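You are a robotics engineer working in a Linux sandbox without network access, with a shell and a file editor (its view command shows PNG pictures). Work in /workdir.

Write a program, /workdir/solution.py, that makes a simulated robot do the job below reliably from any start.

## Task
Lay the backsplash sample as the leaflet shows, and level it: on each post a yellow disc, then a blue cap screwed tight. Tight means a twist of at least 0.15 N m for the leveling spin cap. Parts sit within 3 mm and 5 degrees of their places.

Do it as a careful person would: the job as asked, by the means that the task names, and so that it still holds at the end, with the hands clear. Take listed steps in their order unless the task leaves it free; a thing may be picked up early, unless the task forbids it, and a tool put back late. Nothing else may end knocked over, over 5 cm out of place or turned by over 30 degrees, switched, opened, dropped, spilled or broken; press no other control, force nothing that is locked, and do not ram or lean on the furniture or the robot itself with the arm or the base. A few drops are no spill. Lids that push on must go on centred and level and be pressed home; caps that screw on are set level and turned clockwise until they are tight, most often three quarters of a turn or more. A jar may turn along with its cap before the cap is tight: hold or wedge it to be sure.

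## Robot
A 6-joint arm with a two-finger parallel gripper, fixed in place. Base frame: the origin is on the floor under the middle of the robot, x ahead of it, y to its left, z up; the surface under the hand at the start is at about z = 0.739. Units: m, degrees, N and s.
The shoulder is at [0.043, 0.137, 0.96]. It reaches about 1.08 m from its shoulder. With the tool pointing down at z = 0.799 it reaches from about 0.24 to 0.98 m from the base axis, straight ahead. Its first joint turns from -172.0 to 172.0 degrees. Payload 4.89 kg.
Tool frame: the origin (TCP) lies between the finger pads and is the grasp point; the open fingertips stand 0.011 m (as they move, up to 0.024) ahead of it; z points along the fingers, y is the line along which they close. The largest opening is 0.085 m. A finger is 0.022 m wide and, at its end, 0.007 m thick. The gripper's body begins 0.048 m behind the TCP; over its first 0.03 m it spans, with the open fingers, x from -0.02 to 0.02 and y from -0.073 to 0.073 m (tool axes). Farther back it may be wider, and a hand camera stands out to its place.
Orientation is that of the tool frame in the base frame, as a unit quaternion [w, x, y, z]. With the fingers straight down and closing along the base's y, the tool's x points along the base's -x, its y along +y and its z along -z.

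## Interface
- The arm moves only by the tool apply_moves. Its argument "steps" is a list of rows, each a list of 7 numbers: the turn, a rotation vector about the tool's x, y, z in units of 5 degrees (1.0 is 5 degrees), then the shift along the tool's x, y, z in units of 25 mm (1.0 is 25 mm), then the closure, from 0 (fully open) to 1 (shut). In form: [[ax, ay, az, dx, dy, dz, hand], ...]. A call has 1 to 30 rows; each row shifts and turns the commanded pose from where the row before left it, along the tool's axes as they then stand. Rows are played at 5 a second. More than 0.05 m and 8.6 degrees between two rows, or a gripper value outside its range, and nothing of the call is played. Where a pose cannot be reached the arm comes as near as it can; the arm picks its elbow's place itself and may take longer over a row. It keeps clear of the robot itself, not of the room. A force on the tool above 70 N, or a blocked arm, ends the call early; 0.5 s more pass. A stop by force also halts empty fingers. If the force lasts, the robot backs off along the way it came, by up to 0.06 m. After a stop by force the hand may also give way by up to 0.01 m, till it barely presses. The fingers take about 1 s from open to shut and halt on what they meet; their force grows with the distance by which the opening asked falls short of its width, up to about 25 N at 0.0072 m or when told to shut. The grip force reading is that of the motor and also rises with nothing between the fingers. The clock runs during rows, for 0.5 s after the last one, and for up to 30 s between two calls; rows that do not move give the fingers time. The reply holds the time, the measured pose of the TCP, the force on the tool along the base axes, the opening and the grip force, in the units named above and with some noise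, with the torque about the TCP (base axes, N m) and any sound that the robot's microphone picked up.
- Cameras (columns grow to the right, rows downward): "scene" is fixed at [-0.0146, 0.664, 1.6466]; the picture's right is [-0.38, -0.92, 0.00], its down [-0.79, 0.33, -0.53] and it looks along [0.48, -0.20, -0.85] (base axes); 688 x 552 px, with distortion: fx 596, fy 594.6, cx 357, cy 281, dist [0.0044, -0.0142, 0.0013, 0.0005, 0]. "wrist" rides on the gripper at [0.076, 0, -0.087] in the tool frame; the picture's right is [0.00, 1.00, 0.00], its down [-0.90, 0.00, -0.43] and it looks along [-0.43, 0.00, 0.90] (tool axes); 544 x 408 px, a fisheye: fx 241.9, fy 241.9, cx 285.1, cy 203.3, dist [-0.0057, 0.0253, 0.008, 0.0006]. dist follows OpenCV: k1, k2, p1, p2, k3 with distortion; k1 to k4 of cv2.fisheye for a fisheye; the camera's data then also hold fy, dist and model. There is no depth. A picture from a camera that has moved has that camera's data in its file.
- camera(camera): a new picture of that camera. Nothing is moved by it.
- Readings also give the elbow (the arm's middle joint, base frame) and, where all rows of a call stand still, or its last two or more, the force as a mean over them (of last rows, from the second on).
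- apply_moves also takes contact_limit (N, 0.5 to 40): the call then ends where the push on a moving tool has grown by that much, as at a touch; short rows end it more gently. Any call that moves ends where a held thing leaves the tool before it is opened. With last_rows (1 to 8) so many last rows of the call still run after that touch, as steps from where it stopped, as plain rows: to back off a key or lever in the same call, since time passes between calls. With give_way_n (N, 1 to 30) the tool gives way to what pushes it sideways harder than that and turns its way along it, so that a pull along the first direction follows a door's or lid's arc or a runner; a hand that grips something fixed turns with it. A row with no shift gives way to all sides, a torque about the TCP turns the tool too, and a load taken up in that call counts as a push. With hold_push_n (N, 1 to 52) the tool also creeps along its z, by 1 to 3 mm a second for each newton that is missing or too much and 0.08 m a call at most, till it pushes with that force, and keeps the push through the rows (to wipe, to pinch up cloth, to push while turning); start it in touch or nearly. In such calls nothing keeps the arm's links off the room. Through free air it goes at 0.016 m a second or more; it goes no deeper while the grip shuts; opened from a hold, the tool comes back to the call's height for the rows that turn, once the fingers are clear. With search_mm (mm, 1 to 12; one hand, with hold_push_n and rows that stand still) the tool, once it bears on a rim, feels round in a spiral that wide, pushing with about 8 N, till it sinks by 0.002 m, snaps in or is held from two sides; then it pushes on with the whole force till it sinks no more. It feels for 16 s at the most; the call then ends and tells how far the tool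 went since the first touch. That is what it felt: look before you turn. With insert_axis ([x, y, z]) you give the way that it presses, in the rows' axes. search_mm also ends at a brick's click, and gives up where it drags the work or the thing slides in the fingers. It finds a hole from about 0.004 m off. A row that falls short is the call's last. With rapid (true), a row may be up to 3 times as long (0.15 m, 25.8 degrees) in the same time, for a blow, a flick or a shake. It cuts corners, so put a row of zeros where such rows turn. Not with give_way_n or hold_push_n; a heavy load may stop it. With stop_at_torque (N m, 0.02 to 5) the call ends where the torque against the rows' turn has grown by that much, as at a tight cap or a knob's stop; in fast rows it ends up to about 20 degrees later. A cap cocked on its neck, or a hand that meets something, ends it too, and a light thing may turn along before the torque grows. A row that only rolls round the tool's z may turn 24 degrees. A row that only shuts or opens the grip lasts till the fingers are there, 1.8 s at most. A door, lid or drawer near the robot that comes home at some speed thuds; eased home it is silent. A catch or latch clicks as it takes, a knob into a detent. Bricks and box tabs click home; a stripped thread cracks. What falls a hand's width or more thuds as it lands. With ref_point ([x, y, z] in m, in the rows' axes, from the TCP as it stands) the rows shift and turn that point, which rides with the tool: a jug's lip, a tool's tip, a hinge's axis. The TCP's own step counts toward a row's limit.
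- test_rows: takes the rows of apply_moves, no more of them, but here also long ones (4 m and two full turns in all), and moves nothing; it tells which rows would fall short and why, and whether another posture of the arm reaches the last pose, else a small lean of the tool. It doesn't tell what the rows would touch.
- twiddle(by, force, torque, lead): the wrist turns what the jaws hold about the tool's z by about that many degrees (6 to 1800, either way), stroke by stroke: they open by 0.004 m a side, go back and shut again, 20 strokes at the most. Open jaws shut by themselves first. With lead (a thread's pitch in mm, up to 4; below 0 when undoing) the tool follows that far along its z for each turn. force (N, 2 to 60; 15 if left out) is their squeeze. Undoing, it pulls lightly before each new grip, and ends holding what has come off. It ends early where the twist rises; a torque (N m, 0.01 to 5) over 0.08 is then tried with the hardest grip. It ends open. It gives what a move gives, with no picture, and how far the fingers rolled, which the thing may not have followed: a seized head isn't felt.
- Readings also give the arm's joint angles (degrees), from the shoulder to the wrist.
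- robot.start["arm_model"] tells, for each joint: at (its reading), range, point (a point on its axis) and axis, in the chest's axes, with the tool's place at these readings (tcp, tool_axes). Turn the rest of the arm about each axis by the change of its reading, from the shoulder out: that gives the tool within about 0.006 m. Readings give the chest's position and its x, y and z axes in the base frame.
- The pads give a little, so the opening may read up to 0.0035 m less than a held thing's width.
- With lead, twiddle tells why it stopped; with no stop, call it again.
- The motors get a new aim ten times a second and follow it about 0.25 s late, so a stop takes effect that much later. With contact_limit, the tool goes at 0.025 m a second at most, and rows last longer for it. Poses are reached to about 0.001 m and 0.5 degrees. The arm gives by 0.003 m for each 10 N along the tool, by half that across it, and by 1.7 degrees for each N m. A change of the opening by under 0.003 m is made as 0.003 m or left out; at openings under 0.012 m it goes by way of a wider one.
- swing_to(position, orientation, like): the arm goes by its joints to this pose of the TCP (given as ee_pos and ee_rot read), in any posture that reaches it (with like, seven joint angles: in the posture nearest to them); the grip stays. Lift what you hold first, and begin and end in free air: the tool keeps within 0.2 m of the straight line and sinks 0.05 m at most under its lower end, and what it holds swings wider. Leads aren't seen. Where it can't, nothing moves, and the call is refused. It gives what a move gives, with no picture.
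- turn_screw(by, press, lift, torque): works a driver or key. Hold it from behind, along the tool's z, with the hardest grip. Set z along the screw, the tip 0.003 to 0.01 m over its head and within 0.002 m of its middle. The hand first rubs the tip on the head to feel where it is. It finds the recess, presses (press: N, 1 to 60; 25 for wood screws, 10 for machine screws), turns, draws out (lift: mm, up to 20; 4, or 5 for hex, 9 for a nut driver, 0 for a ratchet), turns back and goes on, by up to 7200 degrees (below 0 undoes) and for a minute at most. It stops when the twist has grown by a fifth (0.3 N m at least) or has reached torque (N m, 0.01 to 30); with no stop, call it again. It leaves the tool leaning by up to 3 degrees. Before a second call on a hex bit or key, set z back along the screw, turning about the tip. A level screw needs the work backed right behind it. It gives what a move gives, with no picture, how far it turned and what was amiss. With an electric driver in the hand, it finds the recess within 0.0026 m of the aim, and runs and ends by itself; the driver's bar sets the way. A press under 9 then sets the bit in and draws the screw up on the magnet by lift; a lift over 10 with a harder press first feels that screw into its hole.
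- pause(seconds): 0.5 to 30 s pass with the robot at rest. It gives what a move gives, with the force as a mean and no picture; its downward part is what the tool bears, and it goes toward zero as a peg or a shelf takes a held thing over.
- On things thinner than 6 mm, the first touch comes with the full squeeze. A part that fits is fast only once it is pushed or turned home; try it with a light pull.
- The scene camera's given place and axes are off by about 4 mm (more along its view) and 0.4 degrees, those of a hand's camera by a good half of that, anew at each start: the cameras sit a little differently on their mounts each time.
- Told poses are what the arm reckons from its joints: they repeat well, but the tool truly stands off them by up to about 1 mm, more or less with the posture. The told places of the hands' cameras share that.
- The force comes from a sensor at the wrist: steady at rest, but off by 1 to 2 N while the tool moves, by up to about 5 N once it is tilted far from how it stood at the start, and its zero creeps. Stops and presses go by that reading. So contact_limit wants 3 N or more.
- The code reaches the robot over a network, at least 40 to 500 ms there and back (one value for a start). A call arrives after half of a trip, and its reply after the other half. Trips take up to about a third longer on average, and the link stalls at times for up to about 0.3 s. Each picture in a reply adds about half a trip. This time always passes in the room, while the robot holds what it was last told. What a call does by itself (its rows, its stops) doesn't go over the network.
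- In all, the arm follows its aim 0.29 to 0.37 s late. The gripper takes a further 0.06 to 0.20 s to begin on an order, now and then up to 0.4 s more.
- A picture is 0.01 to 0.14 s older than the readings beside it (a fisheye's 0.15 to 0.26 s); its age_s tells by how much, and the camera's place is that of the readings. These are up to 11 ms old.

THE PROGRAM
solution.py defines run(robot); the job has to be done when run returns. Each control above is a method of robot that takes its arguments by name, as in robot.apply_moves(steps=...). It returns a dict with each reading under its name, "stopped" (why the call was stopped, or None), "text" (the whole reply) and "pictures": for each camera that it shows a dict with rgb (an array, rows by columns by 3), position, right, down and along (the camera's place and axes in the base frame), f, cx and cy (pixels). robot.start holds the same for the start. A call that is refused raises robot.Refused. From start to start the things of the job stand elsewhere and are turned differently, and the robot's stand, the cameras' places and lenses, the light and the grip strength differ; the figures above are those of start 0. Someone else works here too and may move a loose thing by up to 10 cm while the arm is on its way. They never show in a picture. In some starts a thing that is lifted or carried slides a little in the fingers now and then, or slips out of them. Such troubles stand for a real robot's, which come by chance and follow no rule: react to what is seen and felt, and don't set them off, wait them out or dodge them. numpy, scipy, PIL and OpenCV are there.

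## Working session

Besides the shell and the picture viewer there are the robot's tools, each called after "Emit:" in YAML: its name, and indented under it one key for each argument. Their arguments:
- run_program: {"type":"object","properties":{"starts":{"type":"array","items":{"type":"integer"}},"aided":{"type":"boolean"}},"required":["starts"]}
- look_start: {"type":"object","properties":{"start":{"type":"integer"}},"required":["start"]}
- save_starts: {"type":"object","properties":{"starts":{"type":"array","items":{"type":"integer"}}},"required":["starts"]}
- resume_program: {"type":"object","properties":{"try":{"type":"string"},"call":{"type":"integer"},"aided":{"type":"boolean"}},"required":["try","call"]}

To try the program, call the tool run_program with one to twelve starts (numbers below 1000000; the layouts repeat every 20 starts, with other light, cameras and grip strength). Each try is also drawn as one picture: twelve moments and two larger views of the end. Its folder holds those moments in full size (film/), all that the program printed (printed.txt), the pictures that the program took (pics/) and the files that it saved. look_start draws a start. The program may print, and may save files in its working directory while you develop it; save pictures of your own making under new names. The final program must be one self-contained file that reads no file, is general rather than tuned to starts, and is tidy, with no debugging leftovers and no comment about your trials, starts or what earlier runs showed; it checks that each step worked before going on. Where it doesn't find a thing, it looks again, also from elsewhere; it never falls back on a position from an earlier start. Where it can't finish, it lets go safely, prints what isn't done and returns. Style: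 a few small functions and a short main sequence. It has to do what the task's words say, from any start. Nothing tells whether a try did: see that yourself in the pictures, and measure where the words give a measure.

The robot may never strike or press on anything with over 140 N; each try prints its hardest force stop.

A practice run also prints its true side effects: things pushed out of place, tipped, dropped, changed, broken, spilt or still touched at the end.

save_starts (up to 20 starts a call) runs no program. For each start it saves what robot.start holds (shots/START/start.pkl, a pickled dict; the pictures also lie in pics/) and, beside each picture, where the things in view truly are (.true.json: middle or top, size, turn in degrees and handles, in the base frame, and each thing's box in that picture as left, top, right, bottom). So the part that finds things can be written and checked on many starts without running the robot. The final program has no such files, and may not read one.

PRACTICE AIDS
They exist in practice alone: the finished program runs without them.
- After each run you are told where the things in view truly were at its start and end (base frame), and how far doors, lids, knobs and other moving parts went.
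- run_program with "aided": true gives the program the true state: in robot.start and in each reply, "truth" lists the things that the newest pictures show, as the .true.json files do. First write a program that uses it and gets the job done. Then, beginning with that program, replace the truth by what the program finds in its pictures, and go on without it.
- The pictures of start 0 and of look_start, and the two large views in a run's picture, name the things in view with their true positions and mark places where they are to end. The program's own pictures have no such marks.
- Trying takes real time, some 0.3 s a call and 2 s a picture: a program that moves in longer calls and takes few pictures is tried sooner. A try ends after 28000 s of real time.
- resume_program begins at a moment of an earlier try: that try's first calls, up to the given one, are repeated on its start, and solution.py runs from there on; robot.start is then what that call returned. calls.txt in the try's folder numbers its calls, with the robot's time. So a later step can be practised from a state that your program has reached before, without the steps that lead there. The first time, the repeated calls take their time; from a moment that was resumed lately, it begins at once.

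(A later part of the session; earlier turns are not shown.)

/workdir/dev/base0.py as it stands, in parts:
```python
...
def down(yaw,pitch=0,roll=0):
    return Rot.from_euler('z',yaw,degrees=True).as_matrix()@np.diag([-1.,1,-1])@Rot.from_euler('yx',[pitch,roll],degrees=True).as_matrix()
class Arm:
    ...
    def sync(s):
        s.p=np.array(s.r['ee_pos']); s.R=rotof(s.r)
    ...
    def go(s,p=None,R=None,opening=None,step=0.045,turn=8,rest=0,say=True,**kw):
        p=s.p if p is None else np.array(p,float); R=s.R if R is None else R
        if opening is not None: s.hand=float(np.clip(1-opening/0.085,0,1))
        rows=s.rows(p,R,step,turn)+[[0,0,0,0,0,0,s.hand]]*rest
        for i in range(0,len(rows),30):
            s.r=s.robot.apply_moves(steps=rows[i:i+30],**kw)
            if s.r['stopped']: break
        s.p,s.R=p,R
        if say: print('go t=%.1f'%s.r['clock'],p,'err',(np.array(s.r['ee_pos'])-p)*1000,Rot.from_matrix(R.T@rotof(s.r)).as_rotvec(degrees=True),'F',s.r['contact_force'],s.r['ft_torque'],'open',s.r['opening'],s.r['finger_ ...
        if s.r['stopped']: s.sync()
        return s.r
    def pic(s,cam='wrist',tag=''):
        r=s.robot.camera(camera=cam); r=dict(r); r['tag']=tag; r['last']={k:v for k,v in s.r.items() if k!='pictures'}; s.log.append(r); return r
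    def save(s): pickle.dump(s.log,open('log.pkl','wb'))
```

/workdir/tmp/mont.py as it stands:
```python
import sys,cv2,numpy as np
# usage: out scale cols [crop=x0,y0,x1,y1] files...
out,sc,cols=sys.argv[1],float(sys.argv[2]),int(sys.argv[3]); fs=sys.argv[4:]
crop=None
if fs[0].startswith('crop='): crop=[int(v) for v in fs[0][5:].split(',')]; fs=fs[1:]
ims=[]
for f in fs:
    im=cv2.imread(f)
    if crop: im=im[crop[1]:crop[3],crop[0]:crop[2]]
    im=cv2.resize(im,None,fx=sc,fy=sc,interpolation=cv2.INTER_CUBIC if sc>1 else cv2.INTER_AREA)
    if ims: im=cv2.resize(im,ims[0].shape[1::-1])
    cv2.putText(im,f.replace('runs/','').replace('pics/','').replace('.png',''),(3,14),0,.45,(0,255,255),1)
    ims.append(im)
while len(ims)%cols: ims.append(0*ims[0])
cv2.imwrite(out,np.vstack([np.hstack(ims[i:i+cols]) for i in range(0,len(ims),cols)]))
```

View /workdir/tmp/a.png

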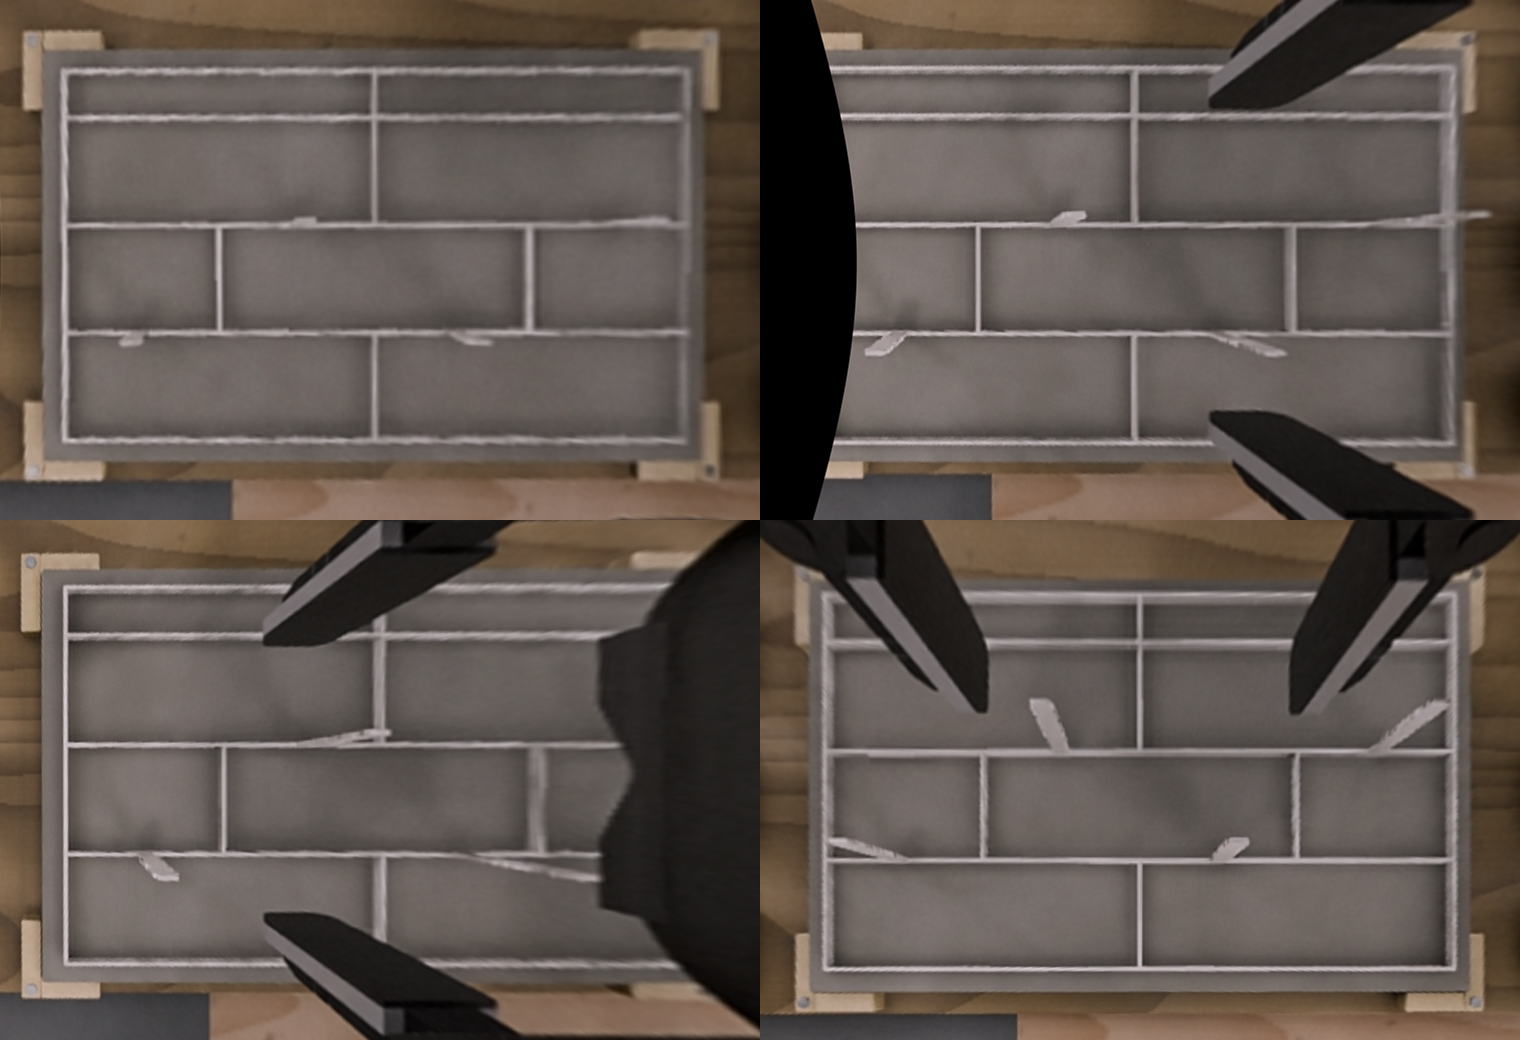

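View /workdir/tmp/b.png

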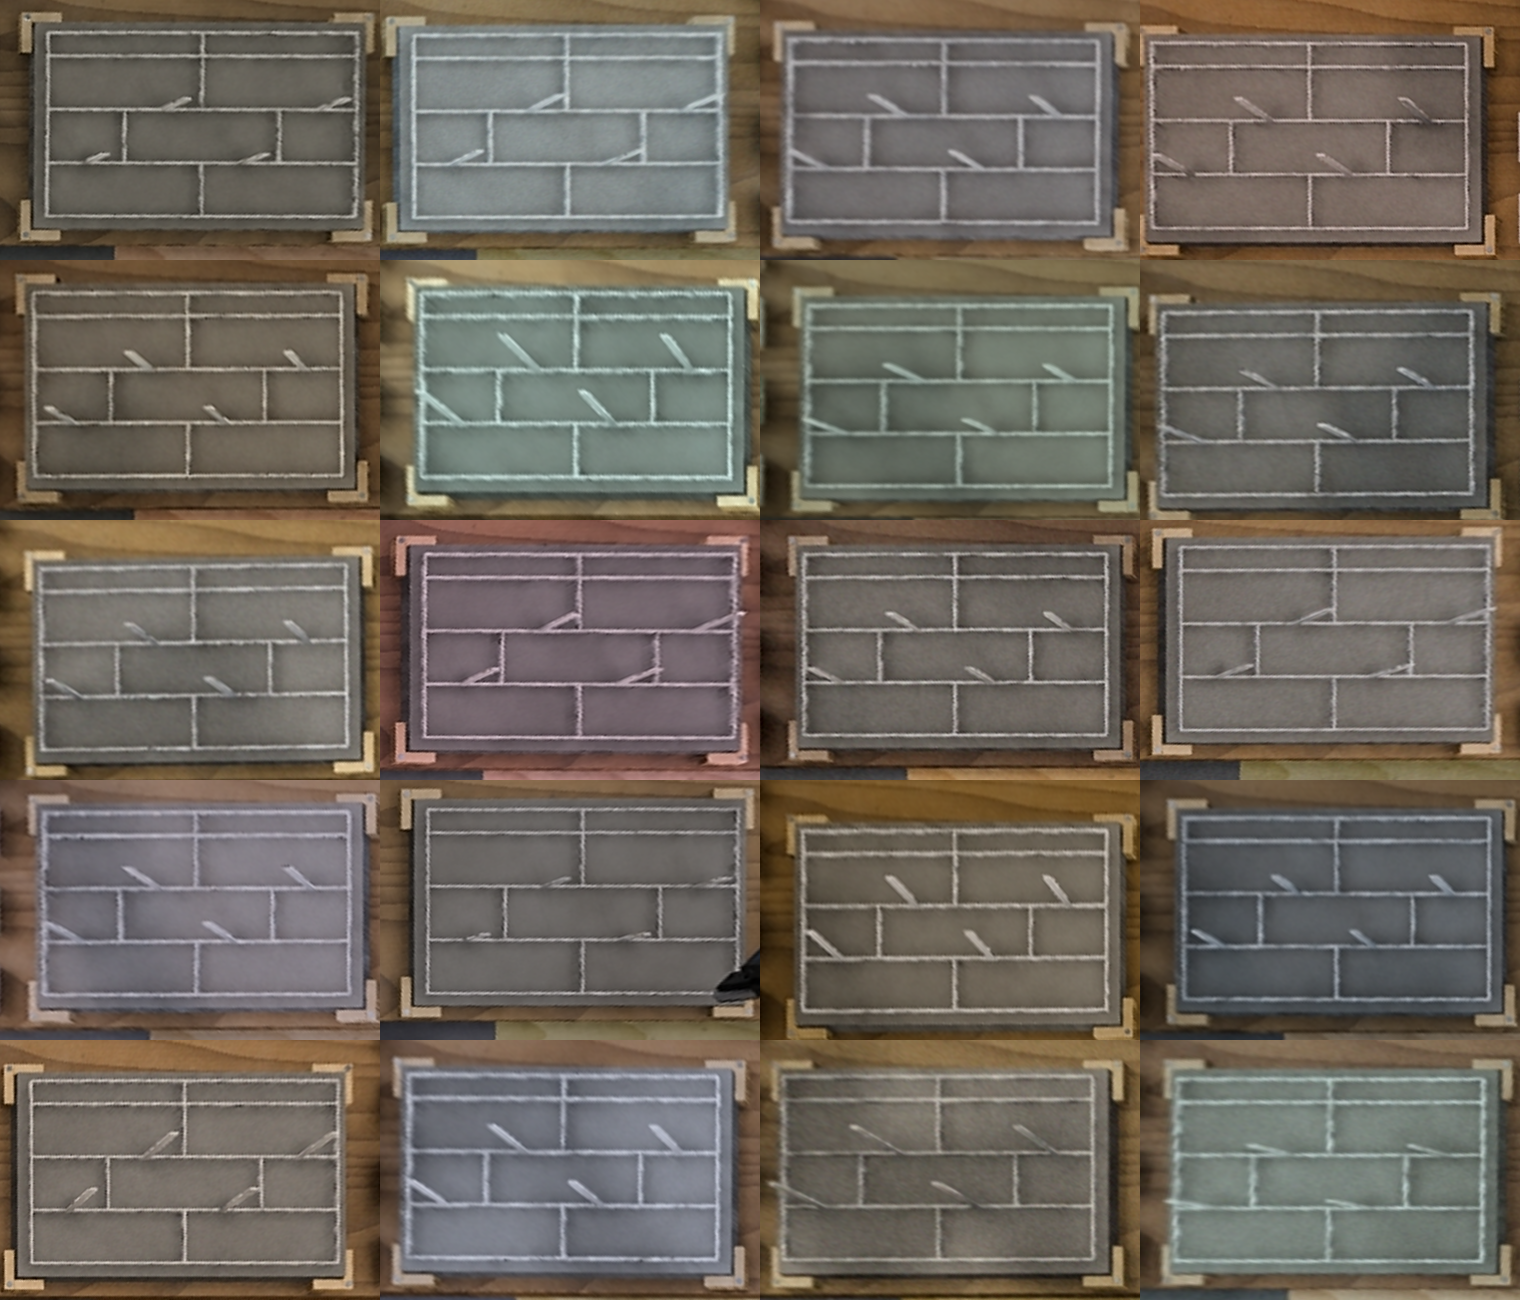

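```bash
cd /workdir; cat > dev/e2.py <<'E'
NOM=np.array([(0,-.08),(.56,-.08),(.53,.08),(0,0),(.53,.16),(0,.08),(.56,0),(0,.145),(0,.195),(-.125,-.065),(-.125,.01),(-.125,.085),(-.125,.16)])
def frame_of(T):
    C=np.array([t['centre'] for t in T[:13]])
    a=(C[:,0]+1j*C[:,1]); b=NOM[:,0]+1j*NOM[:,1]
    rot=np.sum((a-a.mean())*np.conj(b-b.mean())); rot/=abs(rot); o=a.mean()-rot*b.mean()
    return np.array([o.real,o.imag,C[0,2]]),Rot.from_euler('z',np.angle(rot)).as_matrix(),np.degrees(np.angle(rot))
E
cp dev/e2.py dev/frame.py
cat >> dev/e2.py <<'E'
def run(robot):
    a=Arm(robot)
    o,P,yaw=frame_of(robot.start['truth'])
    W=lambda x,y,z:o+P@np.array([x,y,z])
    for x,y,z,dy,pi,ro in [(.28,0,.16,0,0,0),(.2,0,.065,0,0,0),(.28,0,.065,0,0,0),(.36,0,.065,0,0,0),(.44,0,.065,0,0,0),(.33,0,.1,0,-25,0),(.33,0,.1,0,25,0),(.33,0,.1,0,0,25),(.33,0,.1,0,0,-20),
          (.28,0.06,.1,90,0,0),(.164,-.03,.06,90,0,0),(.32,-.03,.06,90,0,0),(.32,-.03,.07,90,-35,0),(.24,0.02,.07,90,-35,0),(.24,0.0,.1,180,0,0),(.2,0.0,.065,180,0,0),(.33,0.0,.065,180,0,0),(.28,-0.05,.1,-90,0,0)]:
        a.go(W(x,y,z),down(yaw+dy,pi,ro),rest=4); a.pic(tag='board')
    a.go(W(.3,.15,.1),down(yaw))
    def touch(x,y,z0,z1,op):
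        a.go(W(x,y,z0),opening=op,rest=3,say=False)
        r=a.go(W(x,y,z1),step=.001,contact_limit=3); print(r['text'][:200].replace('\n','|'))
        r=robot.pause(seconds=.5); print('TOUCH',x,y,op,'z',r['ee_pos'][2]-o[2],r['contact_force'],r['opening'])
        a.go(W(x,y,z0),rest=2)
    for op in (.085,.07,.06,.05,.04,.03,.02,0):
        touch(.3,.15,.015,-.008,op)
    a.go(W(.3,.15,.08))
    a.go(W(.28,-.012,.08)); touch(.28,-.012,.04,.012,0)
    touch(.357,-.012,.04,.012,0)
    a.go(W(.357,-.012,.08)); touch(.319,-.039,.075,.046,0)
    a.go(W(.319,-.039,.1),opening=.085)
    a.go(W(.6,-.076,.1))
    for x,y,z,dy,pi,ro in [(.7,-.076,.04,0,0,0),(.775,-.076,.03,0,0,0),(.7,-.076,.04,90,0,0),(.7,-.076,.04,90,-35,0),(.7,-.05,.04,90,-45,0)]:
        a.go(W(x,y,z),down(yaw+dy,pi,ro),rest=4); a.pic(tag='cap')
    a.go(W(.7,-.05,.1),down(yaw)); a.go(W(-.125,-.065,.1))
    for x,y,z,dy,pi,ro in [(-.125,-.065,.025,0,0,0),(-.05,-.065,.025,0,0,0),(-.125,-.065,.03,90,0,0),(-.125,-.05,.03,90,-35,0),(-.05,-.08,.04,90,-45,0)]:
        a.go(W(x,y,z),down(yaw+dy,pi,ro),rest=4); a.pic(tag='disc')
    a.go(W(-.05,-.05,.1),down(yaw))
    a.save()
E
cat dev/base0.py dev/e2.py > solution.py
```

```text
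(no output)
```

Emit:
run_program:
  starts: [0]
  aided: true

```text
start 0: the program ran to its end; ended at 177 s after 109 calls; force stops 8, the hardest at 104 N; side effects: none; picture: runs/003_start0/film.png
truly, at the start (base frame, m): slim white tile middle [0.312, 0.521, 0.764], turned -52.0 degrees; slim white tile middle [0.658, 0.08, 0.764], turned -52.0 degrees; green half tile middle [0.765, 0.203, 0.764], turned -52.0 degrees; slim green tile middle [0.375, 0.57, 0.764], turned -52.0 degrees; green half tile middle [0.828, 0.252, 0.764], turned -52.0 degrees; slim white tile middle [0.438, 0.62, 0.764], turned -52.0 degrees; slim white tile middle [0.721, 0.13, 0.764], turned -52.0 degrees; brown liner tile middle [0.489, 0.66, 0.766], turned -52.0 degrees; brown liner tile middle [0.528, 0.691, 0.766], turned -52.0 degrees; glaze shield disc middle [0.247, 0.628, 0.761], turned -52.0 degrees; glaze shield disc middle [0.306, 0.675, 0.761], turned -52.0 degrees; glaze shield disc middle [0.365, 0.721, 0.761], turned -52.0 degrees; glaze shield disc middle [0.424, 0.767, 0.761], turned -52.0 degrees; leveling spin cap middle [0.746, -0.029, 0.762], turned 134.0 degrees; leveling spin cap middle [0.916, 0.116, 0.762], turned -36.0 degrees; leveling spin cap middle [0.901, 0.209, 0.762], turned -12.0 degrees
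truly, at the end (base frame, m): slim white tile middle [0.366, 0.548, 0.764], turned -46.0 degrees; slim white tile middle [0.753, 0.144, 0.764], turned -47.0 degrees; green half tile middle [0.848, 0.276, 0.764], turned -45.0 degrees; slim green tile middle [0.424, 0.604, 0.764], turned -46.0 degrees; green half tile middle [0.906, 0.332, 0.764], turned -46.0 degrees; slim white tile middle [0.481, 0.659, 0.764], turned -46.0 degrees; slim white tile middle [0.81, 0.198, 0.764], turned -46.0 degrees; brown liner tile middle [0.528, 0.704, 0.766], turned -47.0 degrees; brown liner tile middle [0.564, 0.739, 0.766], turned -46.0 degrees; glaze shield disc middle [0.29, 0.649, 0.761], turned -46.0 degrees; glaze shield disc middle [0.344, 0.701, 0.761], turned -46.0 degrees; glaze shield disc middle [0.398, 0.753, 0.761], turned -46.0 degrees; glaze shield disc middle [0.452, 0.805, 0.761], turned -46.0 degrees; leveling spin cap middle [0.849, 0.042, 0.762], turned 137.0 degrees; leveling spin cap middle [1.006, 0.204, 0.762], turned -29.0 degrees; leveling spin cap middle [0.98, 0.293, 0.762], turned -4.0 degrees
.0 18.4 None []
go t=141.5 [0.5414 0.2953 0.864 ] err [ 0.3386 -0.3577  1.3   ] [-0.0265  0.1214 -0.1038] F [-0.7, 1.4, 0.4] [-0.15, -0.12, 0.08] open 0.0851 0.2 None []
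go t=142.9 [0.6858 0.0514 0.864 ] err [-103.1623  175.5242    1.3   ] [-0.1489 -0.1675  0.4747] F [-0.5, 1.4, 0.8] [-0.15, -0.11, 0.07] open 0.0851 0.0 None []
go t=144.0 [ 0.7475 -0.0273  0.804 ] err [-165.0079  254.4848   61.5   ] [ 13.1971 -18.7228 117.3152] F [-0.7, 1.2, 0.7] [-0.12, -0.14, 0.07] open 0.0851 0.1 None []
go t=146.5 [ 0.7938 -0.0863  0.794 ] err [-285.2171  302.1801   84.4   ] [ 13.1486 -19.169  117.2674] F [-0.4, 1.3, 0.8] [-0.12, -0.1, 0.06] open 0.0851 0.0 None []
go t=148.1 [ 0.7475 -0.0273  0.804 ] err [-238.4079  244.2848   74.5   ] [ -25.947     4.9723 -149.9801] F [-0.3, 1.1, 0.3] [-0.12, -0.06, 0.05] open 0.0851 0.0 None []
go t=151.2 [ 0.7475 -0.0273  0.804 ] err [-238.1079  243.7848   74.4   ] [-107.0689    5.0906 -108.0559] F [-2.0, 1.4, 1.2] [0.0, -0.34, 0.23] open 0.0851 0.0 None []
go t=153.7 [ 0.768  -0.0112  0.804 ] err [-282.9596  224.3309   81.9   ] [-124.1448    4.6869  -87.8129] F [-1.8, 1.9, 1.1] [0.01, -0.3, 0.31] open 0.0851 0.0 None []
go t=157.6 [ 0.768  -0.0112  0.864 ] err [-266.7596  235.4309   78.6   ] [   4.9075   25.5037 -149.8285] F [-0.7, 1.3, 0.6] [-0.14, -0.14, 0.09] open 0.0851 0.1 None []
go t=162.6 [0.2468 0.6285 0.864 ] err [  427.0409 -1202.6565   187.6   ] [   5.1874   25.726  -149.9528] F [-0.8, 1.6, 1.0] [-0.16, -0.16, 0.08] open 0.0851 0.0 None []
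go t=164.6 [0.2468 0.6285 0.789 ] err [  408.1409 -1216.4565   191.7   ] [   5.1874   25.726  -149.9528] F [-0.8, 1.3, 1.3] [-0.11, -0.18, 0.09] open 0.0851 0.0 None []
go t=167.2 [0.2931 0.5695 0.789 ] err [  346.4317 -1084.9611   181.5   ] [   5.1874   25.726  -149.9528] F [-1.0, 1.3, 0.8] [-0.12, -0.19, 0.07] open 0.0851 0.1 None []
go t=169.5 [0.2468 0.6285 0.794 ] err [  399.7409 -1167.1565   181.4   ] [-16.4015  14.121  -90.2248] F [-1.1, 1.3, 1.2] [-0.13, -0.21, 0.07] open 0.0851 0.0 None []
go t=171.6 [0.2586 0.6377 0.794 ] err [  382.9419 -1170.9183   180.7   ] [-54.3781  28.3874 -74.9069] F [0.3, 1.1, -0.3] [-0.09, 0.02, 0.08] open 0.0851 0.0 None []
go t=173.1 [0.2813 0.5602 0.804 ] err [  360.3308 -1091.9993   171.1   ] [-61.3264  36.0314 -70.4254] F [0.4, 0.8, 0.5] [-0.07, 0.0, 0.07] open 0.0851 0.0 None []
go t=177.1 [0.3049 0.5787 0.864 ] err [  312.8326 -1060.123    148.7   ] [ 36.1203  -6.6718 -93.0797] F [-2.1, 1.6, 0.7] [-0.12, -0.25, 0.15] open 0.0851 0.0 None []
```

```bash
cd /workdir; ls runs; d=$(ls -d runs/* | tail -1); head -18 $d/printed.txt | cut -c1-150; grep -B2 -A1 TOUCH $d/printed.txt | head -8; grep TOUCH $d/printed.txt; ls $d/pics | grep png | tr '\n' ' '
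```

```text
002_start0
003_start0
go t=3.0 [0.548 0.35  0.924] err [ 0.1418  0.1839 -0.1   ] [-0.1532 -0.053  -0.021 ] F [0.2, 0.1, 0.1] [-0.02, 0.02, 0.01] open 0.0851 0.1 None []
go t=5.7 [0.4986 0.4129 0.829 ] err [ 0.2383  0.4555 -0.1   ] [-0.1532 -0.053  -0.021 ] F [0.4, -0.4, -0.2] [0.06, 0.04, 0.01] open 0.0851 0.1 None []
go t=8.2 [0.548 0.35  0.829] err [-0.4582  0.0839 -0.3   ] [-0.1532 -0.053  -0.021 ] F [-0.1, 0.4, -0.2] [-0.04, -0.01, 0.01] open 0.0851 0.0 None []
go t=10.7 [0.5974 0.2871 0.829 ] err [ 0.5453  0.0123 -0.7   ] [-0.1532 -0.053  -0.021 ] F [-0.4, 0.4, 0.1] [-0.06, -0.04, 0.01] open 0.0851 0.1 None 
go t=13.2 [0.6468 0.2242 0.829 ] err [-0.7512 -0.0593 -0.4   ] [-0.1532 -0.053  -0.021 ] F [0.1, 0.5, -0.5] [-0.06, 0.02, 0.0] open 0.0851 0.0 None []
go t=16.1 [0.5788 0.3107 0.864 ] err [0.069  0.7142 0.1   ] [ 0.1665 -0.0002 -0.036 ] F [-1.2, 0.4, 0.5] [-0.04, -0.13, 0.05] open 0.0851 0.0 None []
go t=19.6 [0.5788 0.3107 0.864 ] err [-0.031   0.3142 -0.1   ] [ 0.1842 -0.046   0.0418] F [1.6, -0.1, -0.1] [0.03, 0.2, 0.09] open 0.0851 0.1 None []
go t=22.8 [0.5788 0.3107 0.864 ] err [-0.431   0.4142 -0.2   ] [-0.258  -0.064   0.1207] F [-1.1, 0.8, 0.7] [-0.04, -0.19, 0.09] open 0.0851 0.1 None 
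go t=26.1 [0.5788 0.3107 0.864 ] err [0.069  0.3142 0.    ] [ 0.0227 -0.0157  0.0096] F [0.7, -0.8, -0.5] [0.11, 0.09, 0.07] open 0.0851 0.0 None []
go t=30.6 [0.5952 0.3871 0.864 ] err [ 0.3455  0.3365 -0.1   ] [-0.2207  0.2876  0.0645] F [0.2, -0.2, 0.1] [0.03, 0.0, 0.01] open 0.0851 0.1 None []
go t=33.5 [0.4527 0.4227 0.824 ] err [ 0.1649 -0.0386 -0.2   ] [-0.0374  0.1083  0.0645] F [0.5, -0.2, 0.2] [0.05, 0.07, 0.01] open 0.0851 0.1 None []
go t=36.4 [0.5491 0.3    0.824 ] err [ 0.0417 -0.1282 -0.2   ] [-0.0374  0.1083  0.0645] F [0.3, 0.4, -0.2] [-0.06, 0.05, 0.01] open 0.0851 0.1 None [
go t=39.5 [0.5491 0.3    0.834 ] err [-0.2583  0.3718 -0.1   ] [0.1754 0.0678 0.1416] F [1.6, -1.0, -1.1] [0.16, 0.14, 0.18] open 0.0851 0.3 None []
go t=42.2 [0.539  0.3938 0.834 ] err [-0.0921  0.0706  0.4   ] [0.1754 0.0678 0.1416] F [0.9, -1.5, -1.4] [0.23, 0.04, 0.18] open 0.0851 0.0 None []
go t=46.7 [0.5233 0.3815 0.864 ] err [-0.06    0.4197 -0.2   ] [-0.1003 -0.2062  0.2353] F [0.6, 0.1, -0.1] [-0.02, 0.09, 0.01] open 0.0851 0.1 None [
go t=49.2 [0.4986 0.4129 0.829 ] err [-0.2617  0.5555 -0.3   ] [ 0.053  -0.1532  0.2353] F [0.1, -0.1, 0.6] [0.02, 0.02, 0.02] open 0.0851 0.1 None []
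go t=52.0 [0.5788 0.3107 0.829 ] err [-0.031   0.2142 -0.2   ] [ 0.053  -0.1532  0.2353] F [-0.2, 0.4, 0.2] [-0.05, -0.02, 0.0] open 0.0851 0.1 None [
go t=55.3 [0.5086 0.3191 0.864 ] err [16.172  -0.7433 -8.4   ] [-0.327  -0.113  22.1459] F [0.8, 0.8, -0.1] [-0.1, 0.1, 0.01] open 0.0851 0.0 None []
go t=60.0 [0.6783 0.4269 0.756 ] err [-152.8981 -107.9024   17.8   ] [ -0.059   -0.1213 111.6922] F [0.4, -0.2, 1.9] [-0.03, 0.06, 0.03] open 0.0851 0.1 stopped in row 3: the force on the tool changed by as much as was asked; the commanded pose now lies on the row's line, as far along as the tool got []
clock: 60.0|ee_pos: [0.5254, 0.319, 0.7738]|ee_rot: [0.001, 0.99, 0.143, 0.0]|contact_force: [0.4, -0.2, 1.9]|ft_torque: [-0.03, 0.06, 0.03]|opening: 0.0851|finger_force: 0.1|joint angles: [20.8, 29.9
TOUCH 0.3 0.15 0.085 z 0.00990000000000002 [0.6, -0.2, 1.5] 0.0851
go t=63.0 [0.6783 0.4269 0.779 ] err [-71.8981 -51.2024  -4.6   ] [-0.2407 -1.5418  1.3763] F [0.7, 0.2, 0.2] [-0.02, 0.1, 0.0] open 0.0851 0.0 stopped in row 5: the force on the tool passed its limit at 70 N (the readings are from after the stop); the commanded pose is now the measured one []
go t=66.1 [0.6783 0.4269 0.756 ] err [-72.2981 -54.3024  24.3   ] [ 0.2142  0.0312 -0.4616] F [0.3, 0.3, 0.2] [-0.02, 0.04, 0.01] open 0.07 0.1 stopped in row 1: the force on the tool changed by as much as was asked; the commanded pose now lies on the row's line, as far along as the tool got []
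clock: 66.1|ee_pos: [0.606, 0.3726, 0.7803]|ee_rot: [0.009, 0.993, 0.118, -0.029]|contact_force: [0.3, 0.3, 0.2]|ft_torque: [-0.02, 0.04, 0.01]|opening: 0.07|finger_force: 0.1|joint angles: [22.6, 39.
TOUCH 0.3 0.15 0.07 z 0.016599999999999948 [0.2, 0.3, 0.3] 0.07
go t=68.7 [0.6783 0.4269 0.779 ] err [-66.1981 -48.8024   2.3   ] [-1.412  -2.1523  2.2066] F [3.4, 1.6, 7.3] [-0.13, -0.07, 0.0] open 0.072 2.5 stopped in row 3: the force on the tool passed its limit at 83 N (the readings are from after the stop); the commanded pose is now the measured one []
TOUCH 0.3 0.15 0.085 z 0.00990000000000002 [0.6, -0.2, 1.5] 0.0851
TOUCH 0.3 0.15 0.07 z 0.016599999999999948 [0.2, 0.3, 0.3] 0.07
TOUCH 0.3 0.15 0.06 z 0.02100000000000002 [0.8, -1.5, 1.5] 0.0571
TOUCH 0.3 0.15 0.05 z 0.021599999999999953 [1.3, 0.6, 3.6] 0.0512
TOUCH 0.3 0.15 0.04 z 0.025000000000000022 [-0.7, 0.6, 3.9] 0.0409
TOUCH 0.3 0.15 0.03 z 0.0232 [-1.9, -0.9, 3.3] 0.0311
TOUCH 0.3 0.15 0.02 z 0.02400000000000002 [-1.7, -0.3, 3.4] 0.0207
TOUCH 0.3 0.15 0 z 0.025499999999999967 [-0.4, 1.3, 0.6] 0.0
TOUCH 0.28 -0.012 0 z 0.0252 [-0.5, 1.1, 1.0] 0.0
TOUCH 0.357 -0.012 0 z 0.024399999999999977 [-0.1, 1.1, 1.0] 0.0
TOUCH 0.319 -0.039 0 z 0.04710000000000003 [-0.8, 1.1, 1.1] 0.0
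000_scene.png 000_wrist.png 002_wrist.png 005_wrist.png 007_wrist.png 010_wrist.png 012_wrist.png 015_wrist.png 017_wrist.png 020_wrist.png 022_wrist.png 025_wrist.png 027_wrist.png 030_wrist.png 032_wrist.png 035_wrist.png 037_wrist.png 040_wrist.png 042_wrist.png 045_wrist.png 109_wrist.png 112_wrist.png 114_wrist.png 116_wrist.png 119_wrist.png 124_wrist.png 126_wrist.png 128_wrist.png 131_wrist.png 133_wrist.png 
```

```bash
cd /workdir; python3 - <<'E'
s=open('dev/base0.py').read()
s=s.replace("        if s.r['stopped']: s.sync()\n","        if s.r['stopped']:\n            s.sync()\n            if not kw: s.save(); raise RuntimeError(s.r['text'])\n        elif not kw and np.linalg.norm(np.array(s.r['ee_pos'])-p)>.006: s.save(); raise RuntimeError(s.r['text'])\n")
open('dev/base0.py','w').write(s)
s=open('dev/e2.py').read()
i=s.index("    for x,y,z,dy,pi,ro in [(.28,0,.16"); j=s.index("    a.go(W(.3,.15,.1),down(yaw))")
s=s[:i]+"""    a.go(W(.28,0,.1),down(yaw),rest=3)
    for d in [(.0003,0,0)]*4+[(-.0003,0,0)]*4+[(0,.0003,0)]*4+[(0,-.0003,0)]*4+[(0,0,-.005)]*4+[(0,0,.005)]*2:
        a.go(a.p+np.array(d))
    for k in range(3): print(robot.pause(seconds=1)['ee_pos'])
"""+s[j:]
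open('dev/e3.py','w').write(s)
E
cat dev/base0.py dev/e3.py > solution.py
```

```text
(no output)
```

Emit:
run_program:
  starts: [0]
  aided: true

```text
start 0: the program ran to its end; ended at 172 s after 99 calls; force stops 0; side effects: none; picture: runs/004_start0/film.png
truly, at the start (base frame, m): slim white tile middle [0.312, 0.521, 0.764], turned -52.0 degrees; slim white tile middle [0.658, 0.08, 0.764], turned -52.0 degrees; green half tile middle [0.765, 0.203, 0.764], turned -52.0 degrees; slim green tile middle [0.375, 0.57, 0.764], turned -52.0 degrees; green half tile middle [0.828, 0.252, 0.764], turned -52.0 degrees; slim white tile middle [0.438, 0.62, 0.764], turned -52.0 degrees; slim white tile middle [0.721, 0.13, 0.764], turned -52.0 degrees; brown liner tile middle [0.489, 0.66, 0.766], turned -52.0 degrees; brown liner tile middle [0.528, 0.691, 0.766], turned -52.0 degrees; glaze shield disc middle [0.247, 0.628, 0.761], turned -52.0 degrees; glaze shield disc middle [0.306, 0.675, 0.761], turned -52.0 degrees; glaze shield disc middle [0.365, 0.721, 0.761], turned -52.0 degrees; glaze shield disc middle [0.424, 0.767, 0.761], turned -52.0 degrees; leveling spin cap middle [0.746, -0.029, 0.762], turned 134.0 degrees; leveling spin cap middle [0.916, 0.116, 0.762], turned -36.0 degrees; leveling spin cap middle [0.901, 0.209, 0.762], turned -12.0 degrees
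truly, at the end (base frame, m): slim white tile middle [0.312, 0.521, 0.764], turned -52.0 degrees; slim white tile middle [0.658, 0.08, 0.764], turned -52.0 degrees; green half tile middle [0.765, 0.203, 0.764], turned -52.0 degrees; slim green tile middle [0.375, 0.57, 0.764], turned -52.0 degrees; green half tile middle [0.828, 0.252, 0.764], turned -52.0 degrees; slim white tile middle [0.438, 0.62, 0.764], turned -52.0 degrees; slim white tile middle [0.721, 0.13, 0.764], turned -52.0 degrees; brown liner tile middle [0.489, 0.66, 0.766], turned -52.0 degrees; brown liner tile middle [0.528, 0.691, 0.766], turned -52.0 degrees; glaze shield disc middle [0.247, 0.628, 0.761], turned -52.0 degrees; glaze shield disc middle [0.306, 0.675, 0.761], turned -52.0 degrees; glaze shield disc middle [0.365, 0.721, 0.761], turned -52.0 degrees; glaze shield disc middle [0.424, 0.767, 0.761], turned -52.0 degrees; leveling spin cap middle [0.746, -0.029, 0.762], turned 134.0 degrees; leveling spin cap middle [0.916, 0.116, 0.762], turned -36.0 degrees; leveling spin cap middle [0.901, 0.209, 0.762], turned -12.0 degrees
0.319 -0.039 0 z 0.06099999999999994 [0.3, 0.5, 1.1] 0.0
go t=121.8 [0.5414 0.2953 0.839 ] err [-0.0614 -0.9577 -0.4   ] [0. 0. 0.] F [0.5, 0.1, -0.5] [-0.01, 0.07, 0.01] open 0.0 17.9 None []
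go t=123.5 [0.5414 0.2953 0.864 ] err [-0.1614 -0.3577 -0.2   ] [-0.203  -0.1563 -0.    ] F [0.2, 0.6, 0.2] [-0.08, 0.03, 0.01] open 0.0851 0.1 None []
go t=126.7 [0.6858 0.0514 0.864 ] err [-0.6623  0.0242  0.    ] [-0.203  -0.1563 -0.    ] F [0.2, 0.1, -0.2] [-0.01, 0.04, 0.01] open 0.0851 0.0 None []
go t=128.9 [ 0.7475 -0.0273  0.804 ] err [-1.3079 -0.6152  1.    ] [ 0.0529 -0.1532  0.3383] F [0.3, 0.9, 0.0] [-0.12, 0.04, 0.01] open 0.0851 0.0 None []
go t=132.3 [ 0.7938 -0.0863  0.794 ] err [-0.9171 -0.4199  0.5   ] [-0.0501 -0.1031  0.2353] F [0.3, 0.2, 0.3] [-0.02, 0.05, 0.01] open 0.0851 0.0 None []
go t=136.8 [ 0.7475 -0.0273  0.804 ] err [-0.9079 -0.6152  0.1   ] [ 0.1832 -0.1792  0.4269] F [0.5, 0.4, -0.1] [-0.04, 0.07, 0.02] open 0.0851 0.1 None []
go t=139.9 [ 0.7475 -0.0273  0.804 ] err [-1.0079 -1.4152  0.6   ] [ 0.2467 -0.1387  0.1191] F [1.2, -1.0, -0.7] [0.13, 0.11, 0.17] open 0.0851 0.0 None []
go t=142.4 [ 0.768  -0.0112  0.804 ] err [-1.5596 -0.7691  0.3   ] [ 0.3096 -0.1812 -0.0448] F [1.4, -1.6, -1.3] [0.21, 0.07, 0.26] open 0.0851 0.0 None []
go t=146.4 [ 0.768  -0.0112  0.864 ] err [-1.2596 -0.6691  0.8   ] [-0.3035 -0.3621  0.3383] F [0.3, 0.6, -0.3] [-0.07, 0.04, 0.01] open 0.0851 0.1 None []
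go t=151.9 [0.2468 0.6285 0.864 ] err [ 2.5409 -0.3565 -1.7   ] [-0.2034 -0.1561  0.2353] F [0.4, 0.6, 0.2] [-0.09, 0.05, 0.01] open 0.0851 0.1 None []
go t=154.8 [0.2468 0.6285 0.789 ] err [ 1.7409  0.2435 -1.    ] [-0.2034 -0.1561  0.2353] F [0.4, 0.8, -0.3] [-0.11, 0.05, 0.01] open 0.0851 0.2 None []
go t=157.3 [0.2931 0.5695 0.789 ] err [ 1.2317 -0.1611 -1.2   ] [-0.2034 -0.1561  0.2353] F [-0.5, 0.4, -0.3] [-0.05, -0.07, 0.02] open 0.0851 0.0 None []
go t=161.8 [0.2468 0.6285 0.794 ] err [ 1.7409  0.0435 -1.5   ] [ 0.1831 -0.1791  0.1018] F [0.2, 0.3, 0.3] [-0.03, 0.01, 0.0] open 0.0851 0.1 None []
go t=164.9 [0.2586 0.6377 0.794 ] err [ 1.0419  0.3817 -1.8   ] [-0.0036 -0.2315  0.0452] F [0.8, -0.7, -0.8] [0.1, 0.06, 0.11] open 0.0851 0.1 None []
go t=167.5 [0.2813 0.5602 0.804 ] err [ 0.6308 -0.2993 -1.    ] [ 0.0537 -0.2776 -0.0966] F [1.6, -0.8, -1.4] [0.15, 0.09, 0.21] open 0.0851 0.1 None []
go t=171.5 [0.3049 0.5787 0.864 ] err [ 1.2326  0.077  -1.2   ] [-0.1031  0.0501  0.2353] F [0.0, 0.4, -0.2] [-0.06, 0.0, 0.01] open 0.0851 0.1 None []
```

```bash
cd /workdir; ls runs; d=$(ls -d runs/* | tail -1); head -26 $d/printed.txt | cut -c1-95; grep -B2 -A1 TOUCH $d/printed.txt | head -8; grep TOUCH $d/printed.txt; ls $d/pics | grep png | tr '\n' ' '
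```

```text
002_start0
003_start0
004_start0
go t=2.8 [0.548 0.35  0.864] err [-0.0582  0.1839 -0.7   ] [ 0.2033  0.156  -0.1742] F [0.0, 0.
go t=3.8 [0.5483 0.35   0.864 ] err [-0.3582  0.1839 -0.6   ] [ 0.2033  0.156  -0.1742] F [-0.2
go t=4.9 [0.5486 0.35   0.864 ] err [ 0.4418 -0.3161 -0.9   ] [ 0.2033  0.156  -0.1742] F [-0.6
go t=6.0 [0.5489 0.35   0.864 ] err [ 0.0418 -0.3161 -0.9   ] [ 0.2033  0.156  -0.1742] F [-0.5
go t=7.1 [0.5492 0.35   0.864 ] err [-0.2582 -0.3161 -0.9   ] [ 0.2033  0.156  -0.1742] F [-0.6
go t=8.2 [0.5489 0.35   0.864 ] err [ 0.0418 -0.3161 -0.9   ] [ 0.2033  0.156  -0.1742] F [-0.7
go t=9.2 [0.5486 0.35   0.864 ] err [ 0.3418 -0.3161 -0.9   ] [ 0.2033  0.156  -0.1742] F [-0.4
go t=10.3 [0.5483 0.35   0.864 ] err [ 0.6418 -0.3161 -0.9   ] [ 0.2033  0.156  -0.1742] F [-0.
go t=11.4 [0.548 0.35  0.864] err [-0.1582  0.0839 -0.7   ] [ 0.2033  0.156  -0.1742] F [0.1, -
go t=12.5 [0.548  0.3503 0.864 ] err [-0.0582 -0.2161 -0.7   ] [ 0.2033  0.156  -0.1742] F [0.6
go t=13.6 [0.548  0.3506 0.864 ] err [-0.0582 -0.5161 -0.7   ] [ 0.2033  0.156  -0.1742] F [0.2
go t=14.6 [0.548  0.3509 0.864 ] err [ 0.5418  0.1839 -0.7   ] [ 0.2033  0.156  -0.1742] F [0.5
go t=15.7 [0.548  0.3512 0.864 ] err [ 0.5418 -0.1161 -0.6   ] [ 0.2033  0.156  -0.1742] F [0.3
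go t=16.8 [0.548  0.3509 0.864 ] err [ 0.5418  0.1839 -0.7   ] [ 0.2033  0.156  -0.1742] F [0.2
go t=17.9 [0.548  0.3506 0.864 ] err [ 0.5418  0.4839 -0.7   ] [ 0.2033  0.156  -0.1742] F [0.3
go t=18.9 [0.548  0.3503 0.864 ] err [-0.0582 -0.1161 -0.4   ] [ 0.2033  0.156  -0.1742] F [0.8
go t=20.0 [0.548 0.35  0.864] err [-0.0582  0.2839 -0.5   ] [ 0.2033  0.156  -0.1742] F [0.4, -
go t=21.1 [0.548 0.35  0.859] err [0.0418 0.2839 0.1   ] [ 0.2033  0.156  -0.1742] F [0.5, 0.0,
go t=22.2 [0.548 0.35  0.854] err [-0.0582  0.1839 -0.4   ] [ 0.2033  0.156  -0.1742] F [-0.2, 
go t=23.3 [0.548 0.35  0.849] err [ 0.2418  0.3839 -0.3   ] [ 0.2033  0.156  -0.1742] F [0.1, 0
go t=24.3 [0.548 0.35  0.844] err [ 0.3418  0.3839 -0.3   ] [ 0.2033  0.156  -0.1742] F [0.2, -
go t=25.4 [0.548 0.35  0.849] err [-0.1582  0.1839  0.    ] [ 0.2033  0.156  -0.1742] F [0.6, 0
go t=26.5 [0.548 0.35  0.854] err [ 0.1418  0.1839 -0.1   ] [ 0.0501  0.103  -0.1742] F [0.4, 0
[0.5481, 0.3502, 0.8539]
[0.5481, 0.3502, 0.8539]
[0.5481, 0.3502, 0.8539]
go t=37.8 [0.6783 0.4269 0.756 ] err [ 0.5019  0.0976 17.6   ] [ 0.1532  0.0529 -0.1742] F [0.3, -0.1, 0.7] [0.02, 0.05, 0.01] open 0.0851 0.1 stopped in row 8: the force on the tool changed by as much as was asked; the commanded pose now lies on the row's line, as far along as the tool got []
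clock: 37.8|ee_pos: [0.6788, 0.427, 0.7736]|ee_rot: [-0.001, 0.436, 0.9, -0.001]|contact_force: [0.3, -0.1, 0.7]|ft_torque: [0.02, 0.05, 0.01]|opening: 0.0851|finger_force: 0.1|joint angles: [24.4, 48
TOUCH 0.3 0.15 0.085 z 0.009700000000000042 [0.3, -0.4, 0.5] 0.0851
go t=40.6 [0.6783 0.4269 0.779 ] err [-0.4981  0.5976 -0.3   ] [ 0.05    0.1031 -0.0001] F [0.4, 0.1, 0.0] [-0.01, 0.04, 0.01] open 0.0851 0.0 None []
go t=45.2 [0.6783 0.4269 0.756 ] err [-0.9981 -0.0024 16.9   ] [ 0.05    0.1031 -0.0001] F [0.2, 0.6, 0.8] [-0.1, 0.06, 0.01] open 0.0703 0.0 stopped in row 9: the force on the tool changed by as much as was asked; the commanded pose now lies on the row's line, as far along as the tool got []
clock: 45.2|ee_pos: [0.6773, 0.4269, 0.7729]|ee_rot: [-0.002, 0.436, 0.9, -0.001]|contact_force: [0.2, 0.6, 0.8]|ft_torque: [-0.1, 0.06, 0.01]|opening: 0.0703|finger_force: 0.0|joint angles: [24.4, 48
TOUCH 0.3 0.15 0.07 z 0.008900000000000019 [0.3, 0.7, 0.7] 0.0703
go t=47.9 [0.6783 0.4269 0.779 ] err [ 1.1019 -0.7024  0.3   ] [0. 0. 0.] F [0.6, 0.0, -0.1] [0.01, 0.07, 0.01] open 0.0703 0.1 None []
TOUCH 0.3 0.15 0.085 z 0.009700000000000042 [0.3, -0.4, 0.5] 0.0851
TOUCH 0.3 0.15 0.07 z 0.008900000000000019 [0.3, 0.7, 0.7] 0.0703
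TOUCH 0.3 0.15 0.06 z 0.006000000000000005 [-0.1, 0.0, 0.7] 0.0605
TOUCH 0.3 0.15 0.05 z 0.008000000000000007 [0.3, 0.2, 0.6] 0.0504
TOUCH 0.3 0.15 0.04 z 0.009599999999999942 [0.4, 0.3, 0.8] 0.0403
TOUCH 0.3 0.15 0.03 z 0.010299999999999976 [0.1, 0.5, 0.7] 0.0305
TOUCH 0.3 0.15 0.02 z 0.011099999999999999 [0.3, 0.7, 0.4] 0.0204
TOUCH 0.3 0.15 0 z 0.010800000000000032 [0.1, 0.5, 0.3] 0.0
TOUCH 0.28 -0.012 0 z 0.022800000000000042 [0.7, 0.4, 0.7] 0.0
TOUCH 0.357 -0.012 0 z 0.027100000000000013 [0.6, 0.7, 0.2] 0.0
TOUCH 0.319 -0.039 0 z 0.06099999999999994 [0.3, 0.5, 1.1] 0.0
000_scene.png 000_wrist.png 097_wrist.png 099_wrist.png 102_wrist.png 104_wrist.png 106_wrist.png 112_wrist.png 114_wrist.png 116_wrist.png 119_wrist.png 121_wrist.png 
```

```bash
cd /workdir; p=runs/004_start0/pics; q=runs/003_start0/pics; python3 tmp/mont.py tmp/a.png 2.6 4 crop=195,60,375,290 $p/{097,099,104,106,112,114,119}_wrist.png $q/032_wrist.png
```

```text
(no output)
```

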